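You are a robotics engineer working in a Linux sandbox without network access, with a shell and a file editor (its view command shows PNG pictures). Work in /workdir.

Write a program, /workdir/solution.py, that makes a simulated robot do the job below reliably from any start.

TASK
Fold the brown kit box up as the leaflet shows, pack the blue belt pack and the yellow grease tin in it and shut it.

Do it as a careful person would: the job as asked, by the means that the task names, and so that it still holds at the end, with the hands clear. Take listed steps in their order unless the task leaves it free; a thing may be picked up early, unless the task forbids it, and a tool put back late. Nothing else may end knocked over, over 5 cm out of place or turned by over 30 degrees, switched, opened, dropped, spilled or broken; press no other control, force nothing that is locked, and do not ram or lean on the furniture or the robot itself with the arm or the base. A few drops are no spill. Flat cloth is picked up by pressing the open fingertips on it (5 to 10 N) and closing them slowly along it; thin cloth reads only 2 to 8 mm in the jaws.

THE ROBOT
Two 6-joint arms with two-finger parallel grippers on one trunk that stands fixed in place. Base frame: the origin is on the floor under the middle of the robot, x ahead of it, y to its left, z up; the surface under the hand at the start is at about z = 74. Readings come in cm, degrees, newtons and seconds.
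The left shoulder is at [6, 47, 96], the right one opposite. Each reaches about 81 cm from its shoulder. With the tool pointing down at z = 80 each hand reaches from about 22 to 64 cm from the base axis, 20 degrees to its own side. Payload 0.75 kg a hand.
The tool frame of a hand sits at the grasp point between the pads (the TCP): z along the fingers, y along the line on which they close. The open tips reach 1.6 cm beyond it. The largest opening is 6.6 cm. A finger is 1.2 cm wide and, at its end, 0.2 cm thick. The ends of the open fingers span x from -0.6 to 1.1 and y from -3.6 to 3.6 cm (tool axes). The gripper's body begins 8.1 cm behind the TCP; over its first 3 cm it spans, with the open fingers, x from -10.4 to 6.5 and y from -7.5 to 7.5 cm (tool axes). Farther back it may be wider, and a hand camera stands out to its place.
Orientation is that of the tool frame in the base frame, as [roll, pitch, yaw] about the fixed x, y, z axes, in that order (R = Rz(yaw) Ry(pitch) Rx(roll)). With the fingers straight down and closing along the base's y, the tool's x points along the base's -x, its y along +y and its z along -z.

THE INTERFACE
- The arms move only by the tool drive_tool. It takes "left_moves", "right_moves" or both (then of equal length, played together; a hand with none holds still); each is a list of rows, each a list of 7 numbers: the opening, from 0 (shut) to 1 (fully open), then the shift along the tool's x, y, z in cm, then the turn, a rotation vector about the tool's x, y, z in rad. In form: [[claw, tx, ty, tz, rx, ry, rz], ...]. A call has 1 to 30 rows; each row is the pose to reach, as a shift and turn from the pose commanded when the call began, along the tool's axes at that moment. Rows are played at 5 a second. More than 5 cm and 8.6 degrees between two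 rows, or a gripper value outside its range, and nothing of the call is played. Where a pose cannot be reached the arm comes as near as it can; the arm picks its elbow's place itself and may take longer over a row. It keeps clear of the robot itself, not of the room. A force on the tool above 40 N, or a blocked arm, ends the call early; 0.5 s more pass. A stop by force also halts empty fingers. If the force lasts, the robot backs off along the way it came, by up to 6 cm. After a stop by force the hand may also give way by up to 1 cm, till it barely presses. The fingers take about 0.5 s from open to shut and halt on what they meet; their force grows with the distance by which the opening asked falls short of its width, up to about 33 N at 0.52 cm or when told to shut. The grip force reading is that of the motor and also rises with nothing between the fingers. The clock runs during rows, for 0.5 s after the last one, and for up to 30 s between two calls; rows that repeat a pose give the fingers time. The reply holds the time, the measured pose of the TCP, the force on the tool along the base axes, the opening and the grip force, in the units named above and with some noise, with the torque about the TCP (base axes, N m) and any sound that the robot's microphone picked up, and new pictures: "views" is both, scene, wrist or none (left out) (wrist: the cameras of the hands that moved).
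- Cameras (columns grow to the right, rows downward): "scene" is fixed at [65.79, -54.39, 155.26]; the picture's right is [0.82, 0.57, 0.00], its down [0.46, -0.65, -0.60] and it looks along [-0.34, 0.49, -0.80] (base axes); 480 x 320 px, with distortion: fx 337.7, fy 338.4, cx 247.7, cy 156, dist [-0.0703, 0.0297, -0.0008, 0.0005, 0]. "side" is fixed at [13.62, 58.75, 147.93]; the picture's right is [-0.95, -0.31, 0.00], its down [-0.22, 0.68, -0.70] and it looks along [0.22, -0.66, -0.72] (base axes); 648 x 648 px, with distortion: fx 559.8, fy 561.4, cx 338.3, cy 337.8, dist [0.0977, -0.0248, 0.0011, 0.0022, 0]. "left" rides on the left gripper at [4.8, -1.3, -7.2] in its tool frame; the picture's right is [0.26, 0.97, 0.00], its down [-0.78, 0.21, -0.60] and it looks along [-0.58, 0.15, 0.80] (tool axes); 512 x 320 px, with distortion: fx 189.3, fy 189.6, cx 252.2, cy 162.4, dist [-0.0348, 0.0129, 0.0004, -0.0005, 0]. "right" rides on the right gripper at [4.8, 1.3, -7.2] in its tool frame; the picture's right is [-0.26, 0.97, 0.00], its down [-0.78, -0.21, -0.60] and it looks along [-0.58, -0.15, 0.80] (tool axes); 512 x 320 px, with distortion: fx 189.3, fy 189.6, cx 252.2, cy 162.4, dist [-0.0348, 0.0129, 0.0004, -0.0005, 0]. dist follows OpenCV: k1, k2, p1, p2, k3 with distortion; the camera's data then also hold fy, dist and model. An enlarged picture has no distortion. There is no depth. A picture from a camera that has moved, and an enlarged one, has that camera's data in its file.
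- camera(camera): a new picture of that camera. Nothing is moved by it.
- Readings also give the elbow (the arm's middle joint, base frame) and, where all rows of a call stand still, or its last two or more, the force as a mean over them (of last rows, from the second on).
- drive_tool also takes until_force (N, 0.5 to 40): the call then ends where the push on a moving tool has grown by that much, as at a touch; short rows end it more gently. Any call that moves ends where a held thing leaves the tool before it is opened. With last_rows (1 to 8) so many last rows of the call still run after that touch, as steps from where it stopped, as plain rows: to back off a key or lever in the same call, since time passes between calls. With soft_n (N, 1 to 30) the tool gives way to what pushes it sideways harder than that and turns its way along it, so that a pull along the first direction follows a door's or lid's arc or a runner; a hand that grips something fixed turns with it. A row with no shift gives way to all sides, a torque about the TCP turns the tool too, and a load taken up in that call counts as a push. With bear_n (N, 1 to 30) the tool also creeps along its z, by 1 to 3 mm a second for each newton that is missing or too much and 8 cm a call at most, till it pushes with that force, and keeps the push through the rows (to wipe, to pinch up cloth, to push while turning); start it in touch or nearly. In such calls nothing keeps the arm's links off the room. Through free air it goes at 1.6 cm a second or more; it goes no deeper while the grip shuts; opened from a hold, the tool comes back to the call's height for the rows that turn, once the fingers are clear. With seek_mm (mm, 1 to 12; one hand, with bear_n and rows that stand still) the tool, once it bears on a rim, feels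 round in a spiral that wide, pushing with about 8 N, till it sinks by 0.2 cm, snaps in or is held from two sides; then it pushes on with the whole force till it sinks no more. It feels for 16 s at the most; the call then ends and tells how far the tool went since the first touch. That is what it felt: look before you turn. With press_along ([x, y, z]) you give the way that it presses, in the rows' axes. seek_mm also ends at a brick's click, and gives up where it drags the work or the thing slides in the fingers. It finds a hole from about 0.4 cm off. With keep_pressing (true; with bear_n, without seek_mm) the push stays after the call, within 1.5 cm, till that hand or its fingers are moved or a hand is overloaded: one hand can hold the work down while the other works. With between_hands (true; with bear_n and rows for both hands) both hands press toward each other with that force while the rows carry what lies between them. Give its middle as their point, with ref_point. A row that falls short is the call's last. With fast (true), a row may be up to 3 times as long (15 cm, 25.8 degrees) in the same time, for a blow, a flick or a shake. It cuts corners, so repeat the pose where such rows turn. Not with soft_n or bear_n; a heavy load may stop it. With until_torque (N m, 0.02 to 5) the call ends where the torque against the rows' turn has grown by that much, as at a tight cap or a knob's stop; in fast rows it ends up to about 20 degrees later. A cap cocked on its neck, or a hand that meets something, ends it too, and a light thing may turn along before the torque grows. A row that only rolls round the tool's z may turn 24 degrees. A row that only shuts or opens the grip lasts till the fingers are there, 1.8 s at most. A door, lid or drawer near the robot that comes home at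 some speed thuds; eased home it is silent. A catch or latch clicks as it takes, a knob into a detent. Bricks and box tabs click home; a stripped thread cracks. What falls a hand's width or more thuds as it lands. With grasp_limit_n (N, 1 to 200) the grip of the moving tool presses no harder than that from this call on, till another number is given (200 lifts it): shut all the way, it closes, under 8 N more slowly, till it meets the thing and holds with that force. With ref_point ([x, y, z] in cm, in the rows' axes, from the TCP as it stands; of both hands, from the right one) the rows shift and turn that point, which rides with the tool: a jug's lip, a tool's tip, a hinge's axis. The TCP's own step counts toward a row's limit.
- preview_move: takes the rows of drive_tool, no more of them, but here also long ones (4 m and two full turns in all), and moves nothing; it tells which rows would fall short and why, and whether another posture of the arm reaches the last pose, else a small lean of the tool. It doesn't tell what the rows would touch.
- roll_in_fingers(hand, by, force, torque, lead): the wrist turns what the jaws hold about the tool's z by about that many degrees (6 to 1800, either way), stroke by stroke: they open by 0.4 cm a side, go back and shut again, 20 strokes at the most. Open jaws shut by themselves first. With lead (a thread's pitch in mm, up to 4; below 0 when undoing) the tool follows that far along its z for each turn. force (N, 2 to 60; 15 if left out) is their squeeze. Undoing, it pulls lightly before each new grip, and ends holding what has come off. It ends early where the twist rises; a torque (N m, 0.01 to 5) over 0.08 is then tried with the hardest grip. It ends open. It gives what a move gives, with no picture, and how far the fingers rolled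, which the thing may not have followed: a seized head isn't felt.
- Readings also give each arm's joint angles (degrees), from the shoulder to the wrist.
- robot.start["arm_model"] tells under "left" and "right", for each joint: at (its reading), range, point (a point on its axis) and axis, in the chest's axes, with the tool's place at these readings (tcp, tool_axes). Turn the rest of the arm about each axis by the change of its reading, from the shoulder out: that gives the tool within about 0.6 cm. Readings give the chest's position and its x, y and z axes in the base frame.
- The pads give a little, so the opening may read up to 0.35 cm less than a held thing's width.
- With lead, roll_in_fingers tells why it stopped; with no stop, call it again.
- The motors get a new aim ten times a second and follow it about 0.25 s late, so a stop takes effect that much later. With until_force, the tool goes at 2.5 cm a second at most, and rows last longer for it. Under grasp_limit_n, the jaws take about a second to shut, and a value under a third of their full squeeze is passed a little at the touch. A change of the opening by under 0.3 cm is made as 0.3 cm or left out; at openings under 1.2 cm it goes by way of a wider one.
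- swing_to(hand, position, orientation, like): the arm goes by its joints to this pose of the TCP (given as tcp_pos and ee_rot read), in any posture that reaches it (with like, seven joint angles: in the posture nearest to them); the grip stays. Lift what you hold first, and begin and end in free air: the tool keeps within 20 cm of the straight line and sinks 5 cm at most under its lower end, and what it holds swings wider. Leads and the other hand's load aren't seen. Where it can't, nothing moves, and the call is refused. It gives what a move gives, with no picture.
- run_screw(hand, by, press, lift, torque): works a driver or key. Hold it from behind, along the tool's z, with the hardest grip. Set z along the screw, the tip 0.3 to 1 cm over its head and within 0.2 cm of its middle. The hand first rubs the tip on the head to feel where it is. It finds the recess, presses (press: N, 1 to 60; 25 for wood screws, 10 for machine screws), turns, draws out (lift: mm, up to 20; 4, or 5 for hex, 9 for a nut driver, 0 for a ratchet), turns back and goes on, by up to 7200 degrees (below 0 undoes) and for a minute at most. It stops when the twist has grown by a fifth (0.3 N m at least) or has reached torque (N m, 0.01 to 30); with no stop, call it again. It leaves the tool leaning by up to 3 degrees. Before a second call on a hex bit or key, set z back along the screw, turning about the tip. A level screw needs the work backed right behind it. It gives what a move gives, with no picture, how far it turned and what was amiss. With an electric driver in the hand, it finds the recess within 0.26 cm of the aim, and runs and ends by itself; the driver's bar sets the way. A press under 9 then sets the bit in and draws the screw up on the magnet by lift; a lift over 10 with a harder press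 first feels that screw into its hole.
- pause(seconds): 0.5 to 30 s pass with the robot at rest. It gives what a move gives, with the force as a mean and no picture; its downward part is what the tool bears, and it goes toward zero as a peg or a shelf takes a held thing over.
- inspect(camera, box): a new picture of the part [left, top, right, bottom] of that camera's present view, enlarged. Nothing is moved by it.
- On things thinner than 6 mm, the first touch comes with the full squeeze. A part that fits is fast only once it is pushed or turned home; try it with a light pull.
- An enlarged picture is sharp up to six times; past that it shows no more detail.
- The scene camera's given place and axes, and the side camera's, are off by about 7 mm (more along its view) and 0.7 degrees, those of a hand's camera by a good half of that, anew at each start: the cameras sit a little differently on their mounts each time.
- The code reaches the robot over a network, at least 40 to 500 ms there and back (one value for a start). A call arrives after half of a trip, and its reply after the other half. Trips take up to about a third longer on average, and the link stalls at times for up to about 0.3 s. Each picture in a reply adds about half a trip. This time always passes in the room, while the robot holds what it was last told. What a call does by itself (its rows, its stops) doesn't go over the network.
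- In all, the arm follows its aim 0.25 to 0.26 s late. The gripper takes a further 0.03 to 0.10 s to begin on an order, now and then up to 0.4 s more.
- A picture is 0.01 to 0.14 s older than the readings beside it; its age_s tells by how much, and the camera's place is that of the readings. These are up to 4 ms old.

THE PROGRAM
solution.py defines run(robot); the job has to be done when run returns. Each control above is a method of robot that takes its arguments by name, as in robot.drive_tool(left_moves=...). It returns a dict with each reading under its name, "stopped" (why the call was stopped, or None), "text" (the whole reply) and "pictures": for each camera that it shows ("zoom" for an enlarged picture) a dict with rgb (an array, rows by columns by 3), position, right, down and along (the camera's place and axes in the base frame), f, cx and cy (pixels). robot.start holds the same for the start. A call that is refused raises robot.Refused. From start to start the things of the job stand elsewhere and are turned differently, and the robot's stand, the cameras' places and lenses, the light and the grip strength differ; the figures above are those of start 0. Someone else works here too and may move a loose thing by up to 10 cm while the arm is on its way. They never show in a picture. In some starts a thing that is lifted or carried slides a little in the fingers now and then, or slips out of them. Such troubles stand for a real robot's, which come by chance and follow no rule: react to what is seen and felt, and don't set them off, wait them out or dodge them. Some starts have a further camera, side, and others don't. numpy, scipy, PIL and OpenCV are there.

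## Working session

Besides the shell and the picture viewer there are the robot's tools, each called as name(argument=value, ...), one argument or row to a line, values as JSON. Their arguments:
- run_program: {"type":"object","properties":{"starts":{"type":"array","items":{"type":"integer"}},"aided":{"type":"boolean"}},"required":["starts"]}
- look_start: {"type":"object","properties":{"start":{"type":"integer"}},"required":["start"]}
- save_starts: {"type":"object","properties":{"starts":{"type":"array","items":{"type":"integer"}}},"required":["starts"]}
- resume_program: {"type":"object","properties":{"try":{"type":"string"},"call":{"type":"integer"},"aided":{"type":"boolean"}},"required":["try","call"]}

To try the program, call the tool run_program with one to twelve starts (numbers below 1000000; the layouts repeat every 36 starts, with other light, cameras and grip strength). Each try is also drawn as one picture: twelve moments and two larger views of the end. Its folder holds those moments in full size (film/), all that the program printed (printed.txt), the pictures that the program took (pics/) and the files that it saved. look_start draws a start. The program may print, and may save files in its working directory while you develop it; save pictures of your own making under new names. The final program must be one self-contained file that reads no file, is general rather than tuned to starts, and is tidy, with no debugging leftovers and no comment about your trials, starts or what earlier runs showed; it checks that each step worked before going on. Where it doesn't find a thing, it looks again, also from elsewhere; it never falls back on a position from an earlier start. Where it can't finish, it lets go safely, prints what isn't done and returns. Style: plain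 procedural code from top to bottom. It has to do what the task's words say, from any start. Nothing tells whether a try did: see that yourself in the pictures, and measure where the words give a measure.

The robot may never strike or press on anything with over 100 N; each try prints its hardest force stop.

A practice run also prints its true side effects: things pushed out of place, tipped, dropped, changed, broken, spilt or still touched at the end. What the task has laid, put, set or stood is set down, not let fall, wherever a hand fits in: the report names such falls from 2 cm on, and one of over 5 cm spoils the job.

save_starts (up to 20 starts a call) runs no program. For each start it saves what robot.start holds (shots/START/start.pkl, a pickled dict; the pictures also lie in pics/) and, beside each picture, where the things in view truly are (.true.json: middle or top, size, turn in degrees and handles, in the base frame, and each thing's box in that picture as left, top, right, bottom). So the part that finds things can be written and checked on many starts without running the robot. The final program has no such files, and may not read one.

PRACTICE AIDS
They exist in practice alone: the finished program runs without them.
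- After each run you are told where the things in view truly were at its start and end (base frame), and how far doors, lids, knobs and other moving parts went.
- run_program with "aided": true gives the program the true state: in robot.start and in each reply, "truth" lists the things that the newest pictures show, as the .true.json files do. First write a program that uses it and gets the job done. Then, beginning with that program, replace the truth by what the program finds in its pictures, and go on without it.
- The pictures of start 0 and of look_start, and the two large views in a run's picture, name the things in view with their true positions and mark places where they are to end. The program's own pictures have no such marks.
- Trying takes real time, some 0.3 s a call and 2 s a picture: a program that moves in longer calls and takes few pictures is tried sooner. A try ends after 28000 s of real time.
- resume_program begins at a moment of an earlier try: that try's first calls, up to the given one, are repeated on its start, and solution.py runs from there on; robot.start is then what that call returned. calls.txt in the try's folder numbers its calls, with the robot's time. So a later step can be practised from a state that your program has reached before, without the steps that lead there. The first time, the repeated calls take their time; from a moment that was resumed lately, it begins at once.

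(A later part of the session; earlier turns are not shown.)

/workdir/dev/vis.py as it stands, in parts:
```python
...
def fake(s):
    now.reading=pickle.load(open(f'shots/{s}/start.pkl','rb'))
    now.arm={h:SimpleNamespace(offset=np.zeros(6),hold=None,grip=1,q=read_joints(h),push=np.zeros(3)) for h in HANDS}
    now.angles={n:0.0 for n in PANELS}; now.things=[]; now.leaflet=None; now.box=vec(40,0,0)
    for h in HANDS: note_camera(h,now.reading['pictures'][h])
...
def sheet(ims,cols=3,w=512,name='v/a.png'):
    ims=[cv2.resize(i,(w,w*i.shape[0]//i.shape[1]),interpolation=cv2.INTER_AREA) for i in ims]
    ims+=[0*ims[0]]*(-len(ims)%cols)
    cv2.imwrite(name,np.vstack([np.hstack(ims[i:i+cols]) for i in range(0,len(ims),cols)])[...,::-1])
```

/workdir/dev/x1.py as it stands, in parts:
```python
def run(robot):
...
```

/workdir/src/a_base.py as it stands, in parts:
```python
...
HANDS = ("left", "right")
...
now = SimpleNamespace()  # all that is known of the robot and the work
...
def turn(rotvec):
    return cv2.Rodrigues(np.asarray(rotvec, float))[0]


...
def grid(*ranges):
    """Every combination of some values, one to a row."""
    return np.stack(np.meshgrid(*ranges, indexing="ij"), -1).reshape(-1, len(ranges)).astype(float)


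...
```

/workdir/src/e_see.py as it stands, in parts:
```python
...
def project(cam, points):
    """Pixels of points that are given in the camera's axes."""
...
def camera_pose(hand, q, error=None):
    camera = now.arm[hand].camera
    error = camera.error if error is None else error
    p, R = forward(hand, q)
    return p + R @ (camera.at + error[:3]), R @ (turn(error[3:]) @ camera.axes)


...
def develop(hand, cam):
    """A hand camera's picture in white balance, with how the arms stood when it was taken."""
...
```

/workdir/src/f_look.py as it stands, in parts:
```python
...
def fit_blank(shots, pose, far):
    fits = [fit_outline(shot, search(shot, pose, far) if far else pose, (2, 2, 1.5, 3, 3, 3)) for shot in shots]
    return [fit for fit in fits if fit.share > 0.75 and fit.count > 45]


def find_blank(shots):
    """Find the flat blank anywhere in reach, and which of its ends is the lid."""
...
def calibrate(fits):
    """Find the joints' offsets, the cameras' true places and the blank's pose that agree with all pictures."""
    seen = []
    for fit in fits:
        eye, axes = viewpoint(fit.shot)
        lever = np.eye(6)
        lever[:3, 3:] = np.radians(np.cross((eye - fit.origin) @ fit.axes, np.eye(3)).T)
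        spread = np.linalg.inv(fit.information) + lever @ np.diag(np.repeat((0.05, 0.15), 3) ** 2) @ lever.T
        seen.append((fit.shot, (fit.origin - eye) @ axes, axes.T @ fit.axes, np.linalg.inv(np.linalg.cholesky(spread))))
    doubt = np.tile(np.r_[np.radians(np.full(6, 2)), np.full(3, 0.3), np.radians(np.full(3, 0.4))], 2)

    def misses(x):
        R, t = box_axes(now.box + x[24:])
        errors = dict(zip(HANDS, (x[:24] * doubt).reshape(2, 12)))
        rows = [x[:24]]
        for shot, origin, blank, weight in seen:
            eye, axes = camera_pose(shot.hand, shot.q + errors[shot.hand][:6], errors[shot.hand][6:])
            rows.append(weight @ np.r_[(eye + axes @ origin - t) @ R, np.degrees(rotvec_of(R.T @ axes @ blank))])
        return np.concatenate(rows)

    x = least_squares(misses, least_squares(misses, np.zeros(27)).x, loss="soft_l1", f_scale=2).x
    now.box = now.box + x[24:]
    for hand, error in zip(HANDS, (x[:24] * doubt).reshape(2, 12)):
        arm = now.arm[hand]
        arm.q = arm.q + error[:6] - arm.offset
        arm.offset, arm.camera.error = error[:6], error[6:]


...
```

run_program(
  starts=[2,18,25,33],
  aided=true,
)

```text
start 2: the program ran to its end; ended at 140 s after 66 calls; force stops 0; side effects: none; picture: runs/045_start2/film.png
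truly, at the start (base frame, cm): brown kit box middle [26.0, 0.8, 74.1], turned 20.0 degrees; blue belt pack middle [38.1, -39.3, 75.0], turned -76.0 degrees; brown kit box inside top [25.9, 1.0, 74.3], turned 20.0 degrees; yellow grease tin middle [33.4, -27.2, 75.0], turned 11.0 degrees; brown kit box front wall middle [29.4, -8.9, 74.1], turned to -0.0 degrees (shut 90.0, open 0.0); brown kit box right side middle [37.1, 4.7, 74.1], turned to -0.0 degrees (shut 90.0, open 0.0); brown kit box back wall middle [22.5, 10.5, 74.1], turned to -0.0 degrees (shut 90.0, open 0.0); brown kit box wall top middle [30.4, -11.8, 74.1], turned to -0.0 degrees (shut 90.0, open 0.0); brown kit box right front ear middle [40.5, -4.9, 74.1], turned to -0.0 degrees (shut 90.0, open 0.0); brown kit box left side middle [14.8, -3.2, 74.1], turned to -0.0 degrees (shut 90.0, open 0.0); brown kit box inner wall middle [31.4, -14.5, 74.1], turned to -0.0 degrees (shut 90.0, open 0.0); brown kit box right back ear middle [33.7, 14.4, 74.1], turned to 0.0 degrees (shut 90.0, open 0.0); brown kit box left front ear middle [18.3, -12.8, 74.1], turned to -0.0 degrees (shut 90.0, open 0.0); brown kit box lid middle [19.2, 19.8, 74.1], turned to -0.0 degrees (shut 90.0, open 0.0); brown kit box right lid wing middle [29.2, 23.7, 74.1], turned to 0.0 degrees (shut 90.0, open 0.0); calculator middle [70.1, -36.5, 75.0], turned -81.0 degrees
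truly, at the end (base frame, cm): brown kit box middle [26.0, 0.8, 74.1], turned 20.0 degrees; blue belt pack middle [38.1, -39.3, 75.0], turned -76.0 degrees; brown kit box inside top [25.9, 1.0, 74.3], turned 20.0 degrees; yellow grease tin middle [33.4, -27.2, 75.0], turned 11.0 degrees; brown kit box right lid wing middle [29.2, 23.7, 74.1], turned to 0.0 degrees (shut 90.0, open 0.0); brown kit box lid flap middle [16.1, 28.6, 74.1], turned to 0.0 degrees (shut 90.0, open 0.0); brown kit box lid middle [19.2, 19.8, 74.1], turned to -0.0 degrees (shut 90.0, open 0.0); brown kit box inner wall middle [31.4, -14.5, 74.1], turned to -0.0 degrees (shut 90.0, open 0.0); brown kit box right back ear middle [33.7, 14.4, 74.1], turned to 0.0 degrees (shut 90.0, open 0.0); brown kit box wall top middle [30.4, -11.8, 74.1], turned to -0.0 degrees (shut 90.0, open 0.0); brown kit box left front ear middle [18.3, -12.8, 74.1], turned to -0.0 degrees (shut 90.0, open 0.0); brown kit box back wall middle [22.5, 10.5, 74.1], turned to -0.0 degrees (shut 90.0, open 0.0); brown kit box front wall middle [29.4, -8.9, 74.1], turned to -0.0 degrees (shut 90.0, open 0.0); brown kit box right front ear middle [40.5, -4.9, 74.1], turned to -0.0 degrees (shut 90.0, open 0.0); brown kit box right side middle [37.1, 4.7, 74.1], turned to -0.0 degrees (shut 90.0, open 0.0); brown kit box left side middle [14.8, -3.2, 74.1], turned to -0.0 degrees (shut 90.0, open 0.0)
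truly, parts that move: brown kit box front wall turns from 90 (shut) to 0 (open) degrees: -0 at the start, -0 to -0 on the way, -0 at the end; brown kit box right side turns from 90 (shut) to 0 (open) degrees: -0 at the start, -0 to -0 on the way, -0 at the end; brown kit box back wall turns from 90 (shut) to 0 (open) degrees: -0 at the start, -0 to -0 on the way, -0 at the end; brown kit box wall top turns from 90 (shut) to 0 (open) degrees: -0 at the start, -0 to -0 on the way, -0 at the end; brown kit box right front ear turns from 90 (shut) to 0 (open) degrees: -0 at the start, -0 to -0 on the way, -0 at the end; brown kit box left side turns from 90 (shut) to 0 (open) degrees: -0 at the start, -0 to -0 on the way, -0 at the end; brown kit box inner wall turns from 90 (shut) to 0 (open) degrees: -0 at the start, -0 to -0 on the way, -0 at the end; brown kit box right back ear turns from 90 (shut) to 0 (open) degrees: 0 at the start, 0 to 0 on the way, 0 at the end

start 18: the program ran to its end; ended at 151 s after 64 calls; force stops 0; side effects: none; picture: runs/045_start18/film.png
truly, at the start (base frame, cm): brown kit box middle [33.6, 12.9, 74.1], turned 31.0 degrees; blue belt pack middle [56.6, -14.5, 75.0], turned 172.0 degrees; brown kit box inside top [33.5, 13.0, 74.3], turned 31.0 degrees; yellow grease tin middle [58.0, 6.9, 75.0], turned -154.0 degrees; leaflet middle [54.0, 32.9, 87.3], turned -45.0 degrees; brown kit box right back ear middle [38.3, 27.8, 74.1], turned to 0.0 degrees (shut 90.0, open 0.0); brown kit box right side middle [43.7, 19.0, 74.1], turned to 0.0 degrees (shut 90.0, open 0.0); brown kit box back wall middle [28.2, 21.7, 74.1], turned to -0.0 degrees (shut 90.0, open 0.0); brown kit box right lid wing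 middle [32.1, 35.9, 74.1], turned to 0.0 degrees (shut 90.0, open 0.0); brown kit box lid middle [23.1, 30.1, 74.1], turned to 0.0 degrees (shut 90.0, open 0.0); brown kit box right front ear middle [49.0, 10.2, 74.1], turned to -0.0 degrees (shut 90.0, open 0.0); brown kit box left front ear middle [28.8, -2.0, 74.1], turned to -0.0 degrees (shut 90.0, open 0.0); brown kit box front wall middle [38.9, 4.0, 74.1], turned to -0.0 degrees (shut 90.0, open 0.0); brown kit box left back ear middle [18.2, 15.5, 74.1], turned to 0.0 degrees (shut 90.0, open 0.0); brown kit box left side middle [23.5, 6.7, 74.1], turned to 0.0 degrees (shut 90.0, open 0.0); brown kit box inner wall middle [42.0, -1.0, 74.1], turned to -0.0 degrees (shut 90.0, open 0.0)
truly, at the end (base frame, cm): brown kit box middle [33.6, 12.9, 74.1], turned 31.0 degrees; blue belt pack middle [56.6, -14.5, 75.0], turned 172.0 degrees; brown kit box inside top [33.5, 13.0, 74.3], turned 31.0 degrees; yellow grease tin middle [58.0, 6.9, 75.0], turned -154.0 degrees; brown kit box right lid wing middle [32.1, 35.9, 74.1], turned to 0.0 degrees (shut 90.0, open 0.0); brown kit box lid middle [23.1, 30.1, 74.1], turned to 0.0 degrees (shut 90.0, open 0.0); brown kit box right back ear middle [38.3, 27.8, 74.1], turned to 0.0 degrees (shut 90.0, open 0.0); brown kit box lid flap middle [18.3, 38.1, 74.1], turned to 0.0 degrees (shut 90.0, open 0.0); leaflet middle [54.0, 32.9, 87.3], turned -45.0 degrees; brown kit box back wall middle [28.2, 21.7, 74.1], turned to -0.0 degrees (shut 90.0, open 0.0); brown kit box left lid wing middle [13.8, 24.8, 74.1], turned to 0.0 degrees (shut 90.0, open 0.0); brown kit box right side middle [43.7, 19.0, 74.1], turned to 0.0 degrees (shut 90.0, open 0.0); brown kit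 box left back ear middle [18.2, 15.5, 74.1], turned to 0.0 degrees (shut 90.0, open 0.0); brown kit box left side middle [23.5, 6.7, 74.1], turned to 0.0 degrees (shut 90.0, open 0.0); brown kit box right front ear middle [49.0, 10.2, 74.1], turned to -0.0 degrees (shut 90.0, open 0.0); brown kit box front wall middle [38.9, 4.0, 74.1], turned to -0.0 degrees (shut 90.0, open 0.0)
truly, parts that move: brown kit box right back ear turns from 90 (shut) to 0 (open) degrees: 0 at the start, 0 to 0 on the way, 0 at the end; brown kit box right side turns from 90 (shut) to 0 (open) degrees: 0 at the start, 0 to 0 on the way, 0 at the end; brown kit box back wall turns from 90 (shut) to 0 (open) degrees: -0 at the start, -0 to -0 on the way, -0 at the end; brown kit box right lid wing turns from 90 (shut) to 0 (open) degrees: 0 at the start, 0 to 0 on the way, 0 at the end; brown kit box lid turns from 90 (shut) to 0 (open) degrees: 0 at the start, 0 to 0 on the way, 0 at the end; brown kit box right front ear turns from 90 (shut) to 0 (open) degrees: -0 at the start, -0 to -0 on the way, -0 at the end; brown kit box left front ear turns from 90 (shut) to 0 (open) degrees: -0 at the start, -0 to -0 on the way, -0 at the end; brown kit box front wall turns from 90 (shut) to 0 (open) degrees: -0 at the start, -0 to -0 on the way, -0 at the end

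start 25: the program ran to its end; ended at 142 s after 66 calls; force stops 0; side effects: none; picture: runs/045_start25/film.png
truly, at the start (base frame, cm): brown kit box middle [39.1, 0.1, 74.1], turned 5.0 degrees; blue belt pack middle [40.2, -23.3, 75.0], turned -13.0 degrees; brown kit box inside top [39.1, 0.2, 74.3], turned 5.0 degrees; yellow grease tin middle [42.7, -32.7, 75.0], turned 32.0 degrees; brown kit box back wall middle [38.2, 10.3, 74.1], turned to -0.0 degrees (shut 90.0, open 0.0); brown kit box left side middle [27.4, -1.0, 74.1], turned to 0.0 degrees (shut 90.0, open 0.0); brown kit box left back ear middle [26.4, 9.2, 74.1], turned to 0.0 degrees (shut 90.0, open 0.0); brown kit box front wall middle [40.1, -10.2, 74.1], turned to -0.0 degrees (shut 90.0, open 0.0); brown kit box lid middle [37.3, 20.1, 74.1], turned to 0.0 degrees (shut 90.0, open 0.0); brown kit box right side middle [50.9, 1.2, 74.1], turned to 0.0 degrees (shut 90.0, open 0.0); brown kit box right back ear middle [49.9, 11.4, 74.1], turned to 0.0 degrees (shut 90.0, open 0.0); brown kit box left front ear middle [28.3, -11.2, 74.1], turned to -0.0 degrees (shut 90.0, open 0.0); brown kit box left lid wing middle [26.5, 19.4, 74.1], turned to 0.0 degrees (shut 90.0, open 0.0); brown kit box wall top middle [40.4, -13.2, 74.1], turned to -0.0 degrees (shut 90.0, open 0.0); brown kit box inner wall middle [40.6, -16.1, 74.1], turned to -0.0 degrees (shut 90.0, open 0.0); brown kit box right lid wing middle [47.9, 21.4, 74.1], turned to 0.0 degrees (shut 90.0, open 0.0)
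truly, at the end (base frame, cm): brown kit box middle [39.1, 0.1, 74.1], turned 5.0 degrees; blue belt pack middle [40.2, -23.3, 75.0], turned -13.0 degrees; brown kit box inside top [39.1, 0.2, 74.3], turned 5.0 degrees; yellow grease tin middle [42.7, -32.7, 75.0], turned 32.0 degrees; brown kit box lid flap middle [36.4, 29.4, 74.1], turned to 0.0 degrees (shut 90.0, open 0.0); brown kit box left lid wing middle [26.5, 19.4, 74.1], turned to 0.0 degrees (shut 90.0, open 0.0); brown kit box lid middle [37.3, 20.1, 74.1], turned to 0.0 degrees (shut 90.0, open 0.0); brown kit box inner wall middle [40.6, -16.1, 74.1], turned to -0.0 degrees (shut 90.0, open 0.0); brown kit box right lid wing middle [47.9, 21.4, 74.1], turned to 0.0 degrees (shut 90.0, open 0.0); brown kit box left front ear middle [28.3, -11.2, 74.1], turned to -0.0 degrees (shut 90.0, open 0.0); brown kit box wall top middle [40.4, -13.2, 74.1], turned to -0.0 degrees (shut 90.0, open 0.0); brown kit box left back ear middle [26.4, 9.2, 74.1], turned to 0.0 degrees (shut 90.0, open 0.0); brown kit box back wall middle [38.2, 10.3, 74.1], turned to -0.0 degrees (shut 90.0, open 0.0); brown kit box front wall middle [40.1, -10.2, 74.1], turned to -0.0 degrees (shut 90.0, open 0.0); brown kit box right back ear middle [49.9, 11.4, 74.1], turned to 0.0 degrees (shut 90.0, open 0.0); brown kit box right front ear middle [51.8, -9.0, 74.1], turned to -0.0 degrees (shut 90.0, open 0.0)
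truly, parts that move: brown kit box back wall turns from 90 (shut) to 0 (open) degrees: -0 at the start, -0 to -0 on the way, -0 at the end; brown kit box left side turns from 90 (shut) to 0 (open) degrees: 0 at the start, 0 to 0 on the way, 0 at the end; brown kit box left back ear turns from 90 (shut) to 0 (open) degrees: 0 at the start, 0 to 0 on the way, 0 at the end; brown kit box front wall turns from 90 (shut) to 0 (open) degrees: -0 at the start, -0 to -0 on the way, -0 at the end; brown kit box lid turns from 90 (shut) to 0 (open) degrees: 0 at the start, 0 to 0 on the way, 0 at the end; brown kit box right side turns from 90 (shut) to 0 (open) degrees: 0 at the start, 0 to 0 on the way, 0 at the end; brown kit box right back ear turns from 90 (shut) to 0 (open) degrees: 0 at the start, 0 to 0 on the way, 0 at the end; brown kit box left front ear turns from 90 (shut) to 0 (open) degrees: -0 at the start, -0 to -0 on the way, -0 at the end

start 33: the program ran to its end; ended at 144 s after 64 calls; force stops 0; side effects: none; picture: runs/045_start33/film.png
truly, at the start (base frame, cm): brown kit box middle [44.4, 13.8, 74.1], turned 6.0 degrees; blue belt pack middle [49.1, -22.9, 75.0], turned 117.0 degrees; brown kit box inside top [44.4, 14.0, 74.3], turned 6.0 degrees; yellow grease tin middle [61.5, -8.6, 75.0], turned -140.0 degrees; brown kit box left side middle [32.7, 12.5, 74.1], turned to -0.0 degrees (shut 90.0, open 0.0); brown kit box left back ear middle [31.6, 22.7, 74.1], turned to 0.0 degrees (shut 90.0, open 0.0); brown kit box left front ear middle [33.8, 2.3, 74.1], turned to -0.0 degrees (shut 90.0, open 0.0); brown kit box back wall middle [43.3, 24.1, 74.1], turned to -0.0 degrees (shut 90.0, open 0.0); brown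 kit box front wall middle [45.5, 3.5, 74.1], turned to -0.0 degrees (shut 90.0, open 0.0); brown kit box left lid wing middle [31.5, 33.0, 74.1], turned to 0.0 degrees (shut 90.0, open 0.0); brown kit box wall top middle [45.9, 0.6, 74.1], turned to -0.0 degrees (shut 90.0, open 0.0); brown kit box inner wall middle [46.2, -2.3, 74.1], turned to -0.0 degrees (shut 90.0, open 0.0); brown kit box lid middle [42.2, 33.8, 74.1], turned to 0.0 degrees (shut 90.0, open 0.0); brown kit box right side middle [56.2, 15.1, 74.1], turned to -0.0 degrees (shut 90.0, open 0.0); brown kit box right back ear middle [55.0, 25.3, 74.1], turned to 0.0 degrees (shut 90.0, open 0.0); brown kit box right front ear middle [57.3, 4.9, 74.1], turned to -0.0 degrees (shut 90.0, open 0.0)
truly, at the end (base frame, cm): brown kit box middle [44.4, 13.8, 74.1], turned 6.0 degrees; blue belt pack middle [49.1, -22.9, 75.0], turned 117.0 degrees; brown kit box inside top [44.4, 14.0, 74.3], turned 6.0 degrees; yellow grease tin middle [61.5, -8.6, 75.0], turned -140.0 degrees; brown kit box left lid wing middle [31.5, 33.0, 74.1], turned to 0.0 degrees (shut 90.0, open 0.0); brown kit box lid middle [42.2, 33.8, 74.1], turned to 0.0 degrees (shut 90.0, open 0.0); brown kit box left back ear middle [31.6, 22.7, 74.1], turned to 0.0 degrees (shut 90.0, open 0.0); brown kit box lid flap middle [41.2, 43.1, 74.1], turned to 0.0 degrees (shut 90.0, open 0.0); brown kit box back wall middle [43.3, 24.1, 74.1], turned to -0.0 degrees (shut 90.0, open 0.0); brown kit box right lid wing middle [52.8, 35.3, 74.1], turned to 0.0 degrees (shut 90.0, open 0.0); brown kit box left side middle [32.7, 12.5, 74.1], turned to -0.0 degrees (shut 90.0, open 0.0); brown kit box right back ear middle [55.0, 25.3, 74.1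], turned to 0.0 degrees (shut 90.0, open 0.0); brown kit box right side middle [56.2, 15.1, 74.1], turned to -0.0 degrees (shut 90.0, open 0.0); brown kit box left front ear middle [33.8, 2.3, 74.1], turned to -0.0 degrees (shut 90.0, open 0.0); brown kit box front wall middle [45.5, 3.5, 74.1], turned to -0.0 degrees (shut 90.0, open 0.0)
truly, parts that move: brown kit box left side turns from 90 (shut) to 0 (open) degrees: -0 at the start, -0 to -0 on the way, -0 at the end; brown kit box left back ear turns from 90 (shut) to 0 (open) degrees: 0 at the start, 0 to 0 on the way, 0 at the end; brown kit box left front ear turns from 90 (shut) to 0 (open) degrees: -0 at the start, -0 to -0 on the way, -0 at the end; brown kit box back wall turns from 90 (shut) to 0 (open) degrees: -0 at the start, -0 to -0 on the way, -0 at the end; brown kit box front wall turns from 90 (shut) to 0 (open) degrees: -0 at the start, -0 to -0 on the way, -0 at the end; brown kit box left lid wing turns from 90 (shut) to 0 (open) degrees: 0 at the start, 0 to 0 on the way, 0 at the end; brown kit box wall top turns from 90 (shut) to 0 (open) degrees: -0 at the start, -0 to -0 on the way, -0 at the end; brown kit box inner wall turns from 90 (shut) to 0 (open) degrees: -0 at the start, -0 to -0 on the way, -0 at the end
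```

```bash
cd /workdir; tail -n 20 runs/045*/log.txt | cut -c1-420
```

```text
==> runs/045_start18/log.txt <==
   36 cal 9 box [33.86 13.62 32.38] ([33.6, 12.9], 31.0, 0) (array([-1.9, -0.6,  0.4,  1.8,  1.2,  3.2]), array([ 0.12,  0.61, -0.28])) (array([-1.6, -0.4, -0.4,  5.6, -1.1, -1.2]), array([ 0.35, -0.24, -0.06])) spread [1.36 1.41 1.21]
  119 cal 22 box [33.52 13.33 32.05] ([33.6, 12.9], 31.0, 0) (array([-1.8, -0.1,  0.3,  1.9,  1.2,  3.1]), array([-0.02,  0.44, -0.62])) (array([-1.4, -0.9,  0.9,  5.3, -1.5, -0.4]), array([ 0.41, -0.12, -0.42])) spread [0.16 0.32 0.18]
  119 cal 22 box [33.52 13.33 32.04] ([33.6, 12.9], 31.0, 0) (array([-1.8, -0.1,  0.3,  1.9,  1.2,  3.1]), array([-0.02,  0.44, -0.62])) (array([-1.4, -0.9,  0.9,  5.3, -1.5, -0.4]), array([ 0.41, -0.12, -0.42])) spread [0.13 0.1  0.21]
  119 [('belt pack', array([ 57.22, -14.13, 172.11]), np.float64(0.7300374003021206)), ('grease tin', array([58.17,  7.69, 24.68]), np.float64(0.7066650275905426))] [([56.6, -14.5, 75.0], 172.0), ([58.0, 6.9, 75.0], -154.0)]
  119 [47.79 27.42 74.  ] -43.824999999999996 0.7996529266238213 namespace(normal=array([0.71, 0.7 , 0.  ]), distance=np.float64(13.670059267106442), merit=np.float64(0.0859201598944658)) 12.952735288
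  128 left True [33.6  13.29 31.9 ]
  133 left True [33.65 13.44 32.14]
  143 right True [33.52 13.39 32.16]
  148 right True [33.44 13.3  32.04]

==> runs/045_start2/log.txt <==
   32 cal 8 box [25.69  0.55 18.68] ([26.0, 0.8], 20.0, 0) (array([ 0.6, -0.3, -0.7,  0.7, -0.8, -0.9]), array([ 0.17,  0.09, -0.3 ])) (array([-1. , -0.2,  1.1,  0.6,  0.6,  2.1]), array([-0.09, -0.21,  0.46])) spread [0.51 0.54 1.09]
  108 cal 19 box [26.12  0.47 18.82] ([26.0, 0.8], 20.0, 0) (array([ 0.4,  0.1, -0.6,  0.7, -1.4, -1. ]), array([ 0.11,  0.06, -0.61])) (array([-1.1,  0.3, -0.2,  0.3,  1.5,  2. ]), array([-0.54, -0.22,  0.88])) spread [0.22 0.2  0.3 ]
  108 cal 19 box [26.12  0.47 18.82] ([26.0, 0.8], 20.0, 0) (array([ 0.4,  0.1, -0.6,  0.7, -1.4, -1. ]), array([ 0.11,  0.06, -0.61])) (array([-1.1,  0.3, -0.2,  0.3,  1.6,  2. ]), array([-0.55, -0.22,  0.89])) spread [0.07 0.14 0.23]
  108 [('belt pack', array([ 37.89, -40.01, 103.16]), np.float64(0.49481954549336266)), ('grease tin', array([ 33.34, -27.76, 163.51]), np.float64(0.2745086016878204))] [([38.1, -39.3, 75.0], -76.0), ([33.4, -27.2, 75.0], 11.0)]
  108 [56.18 -4.47 74.  ] -78.375 0.7754671397177797 namespace(normal=array([0.97, 0.25, 0.  ]), distance=np.float64(10.559815736376832), merit=np.float64(0.07442661801522428)) 12.839367663
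  118 left True [26.04  0.49 18.64]
  124 left True [26.14  0.55 18.92]
  133 right True [26.11  0.57 18.76]
  138 right True [26.15  0.38 18.96]

==> runs/045_start25/log.txt <==
   32 cal 8 box [40.06  0.71  5.84] ([39.1, 0.1], 5.0, 0) (array([ 0.2,  0.7, -0.7, -3.3,  0.5,  2.9]), array([ 0.4 , -0.23, -0.19])) (array([ 0.3,  0.7, -1.3,  0.2, -1.2,  0.8]), array([ 0.1 ,  0.13, -0.02])) spread [1.27 0.71 0.51]
  111 cal 20 box [39.59  0.61  5.87] ([39.1, 0.1], 5.0, 0) (array([ 0.4,  0.5, -0.4, -3.2,  0.6,  3.2]), array([ 0.42, -0.19, -0.3 ])) (array([ 0.6,  0.1, -0.5,  0.2, -1.5,  0.9]), array([0.19, 0.08, 0.07])) spread [0.14 0.21 0.19]
  111 cal 20 box [39.59  0.61  5.88] ([39.1, 0.1], 5.0, 0) (array([ 0.4,  0.5, -0.4, -3.2,  0.6,  3.2]), array([ 0.41, -0.19, -0.3 ])) (array([ 0.6,  0.1, -0.5,  0.2, -1.5,  0.9]), array([0.19, 0.08, 0.08])) spread [0.09 0.09 0.15]
  111 [('belt pack', array([ 41.21, -22.84, 166.85]), np.float64(0.48225885254979967)), ('grease tin', array([ 43.78, -32.45,  10.39]), np.float64(0.40709328597256217))] [([40.2, -23.3, 75.0], -13.0), ([42.7, -32.7, 75.0], 32.0)]
  111 [63.63 -0.11 74.  ] -85.80000000000003 0.7425805393018221 namespace(normal=array([ 1.  , -0.01,  0.  ]), distance=np.float64(20.731150476541284), merit=np.float64(0.1388979141336307)) 12.590345961
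  122 left True [39.61  0.65  5.8 ]
  127 left True [39.62  0.57  5.79]
  135 right True [39.61  0.61  5.79]
  140 right True [39.67  0.59  5.76]

==> runs/045_start33/log.txt <==
   34 cal 10 box [45.09 13.6   5.74] ([44.4, 13.8], 6.0, 0) (array([ 0.1, -0.4, -0.3,  0.7, -0.7,  0.1]), array([ 0.65, -0.15, -0.8 ])) (array([-1. , -0.3, -0.2,  1.2,  0.8, -2.1]), array([-0.01,  0.01, -0.19])) spread [0.44 0.82 0.7 ]
  110 cal 22 box [44.82 13.66  5.93] ([44.4, 13.8], 6.0, 0) (array([-0. , -0.1, -0.4,  0.8, -0.6,  0.2]), array([ 0.78, -0.24, -1.05])) (array([-0.9, -0.3, -0.1,  1.3,  0.8, -2.3]), array([-0.07, -0.07, -0.1 ])) spread [0.19 0.11 0.18]
  110 cal 22 box [44.81 13.66  5.93] ([44.4, 13.8], 6.0, 0) (array([-0. , -0.1, -0.4,  0.8, -0.6,  0.2]), array([ 0.78, -0.24, -1.05])) (array([-0.9, -0.3, -0.1,  1.3,  0.8, -2.3]), array([-0.07, -0.07, -0.11])) spread [0.07 0.12 0.19]
  110 [('belt pack', array([ 49.47, -23.29, 116.82]), np.float64(0.5363123628097874)), ('grease tin', array([ 61.83,  -9.09, 159.07]), np.float64(0.8081891966444624))] [([49.1, -22.9, 75.0], 117.0), ([61.5, -8.6, 75.0], -140.0)]
  110 [73.13 -1.32 74.  ] -92.64999999999999 0.7087253452719826 namespace(normal=array([ 1.  , -0.02,  0.  ]), distance=np.float64(28.304548257346763), merit=np.float64(0.09505675534488789)) 12.850906341
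  121 left True [44.74 13.69  5.9 ]
  127 left True [44.76 13.61  5.85]
  135 right True [44.82 13.61  5.85]
  140 right True [44.78 13.65  5.89]
```

```bash
cd /workdir; python3 - <<'E'
p='/workdir/src/e_see.py'; s=open(p).read()
s=s.replace("return p + R @ (camera.at + error[:3]), R @ (turn(error[3:]) @ camera.axes)","return p + R @ (camera.at + camera.axes @ error[:3]), R @ (camera.axes @ turn(error[3:]))")
open(p,'w').write(s)
p='/workdir/src/f_look.py'; s=open(p).read()
s=s.replace("np.full(3, 0.3), np.radians(np.full(3, 0.4))], 2)","0.25, 0.25, 0.7, np.radians(np.full(3, 0.4))], 2)")
open(p,'w').write(s)
E
cat >> dev/vis.py <<'E'
def load(run):
    import os
    S,TR=pickle.load(open(glob.glob(f'runs/{run}*/data.pkl')[0],'rb')); s=int(run.split('start')[1])
    fake(s%36)
    return S,TR
def redo(x,cal=False):
    hand,cam,qs,grips,box,angles,cals=x
    for h in HANDS:
        now.arm[h].q=qs[h]; now.arm[h].grip=grips[h]
        if cal: now.arm[h].offset,now.arm[h].camera.error=cals[h]
    if cal: now.box=box.copy(); now.angles=dict(angles)
    return develop(hand,cam)
E
cat > dev/t20.py <<'E'
exec(open('dev/vis.py').read())
ims=[]
for s in (2,18,25,33):
    S,TR=load(f'045_start{s}'); shots=[redo(x) for x in S]
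    calibrate(find_blank(shots[:10])); calibrate(fit_blank(shots,now.box,3)); fits=fit_blank(shots,now.box,0); calibrate(fits)
    print(s,now.box,*[(np.degrees(now.arm[h].offset).round(1),now.arm[h].camera.error[:3],np.degrees(now.arm[h].camera.error[3:])) for h in HANDS])
    for h in HANDS:
        c=now.arm[h].camera; at=c.at+c.axes@c.error[:3]; ax=c.axes@turn(c.error[3:])
        im=np.max([sh.rgb for sh in shots if sh.hand==h],0).clip(0,255).astype(np.uint8)
        for side in (1,-1):
            P=grid((-.6,1.1),(3.3*side,3.5*side),(1.6,)); u=project(c.cam,(P-at)@ax); u0=project(c.cam,(P-c.at)@c.axes); m=u.mean(0).astype(int)
            crop=cv2.resize(im[m[1]-24:m[1]+24,m[0]-24:m[0]+24],None,fx=5,fy=5,interpolation=cv2.INTER_CUBIC)
            for a,col in ((u,(255,0,0)),(u0,(0,255,0))):
                for v in a: cv2.circle(crop,tuple(((v-m+24.5)*5).astype(int)),2,col,-1)
            ims.append(crop)
sheet(ims,4,240)
E
python3 dev/t20.py
```

```text
2 [39.55  0.6   0.1 ] (array([ 0.4,  0.6, -0.5, -3.2,  0.6,  3.3]), array([-0.13, -0.13, -0.51]), array([-0.17, -0.23, -0.26])) (array([ 0.6,  0.1, -0.5,  0.2, -1.4,  0.9]), array([ 0.01, -0.19, -0.06]), array([-0.18, -0.24, -0.13]))
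18 [33.52 13.25  0.56] (array([-1.7, -0.1,  0.2,  1.9,  1.2,  3.2]), array([ 0.43,  0.34, -0.44]), array([-0.24,  0.24, -0.05])) (array([-1.4, -0.9,  0.9,  5.3, -1.4, -0.4]), array([-0.19, -0.  , -0.64]), array([ 0.04, -0.02,  0.01]))
25 [39.55  0.6   0.1 ] (array([ 0.4,  0.6, -0.5, -3.2,  0.6,  3.3]), array([-0.13, -0.13, -0.5 ]), array([-0.17, -0.22, -0.26])) (array([ 0.6,  0.1, -0.5,  0.2, -1.5,  0.9]), array([ 0.02, -0.2 , -0.06]), array([-0.18, -0.24, -0.13]))
33 [44.78 13.68  0.1 ] (array([-0. ,  0. , -0.4,  0.9, -0.6,  0.2]), array([-0.04,  0.06, -1.34]), array([-0.23, -0.01, -0.01])) (array([-0.9, -0.3, -0.1,  1.3,  0.8, -2.3]), array([-0.06,  0.17, -0.03]), array([-0.1 ,  0.28,  0.12]))
```

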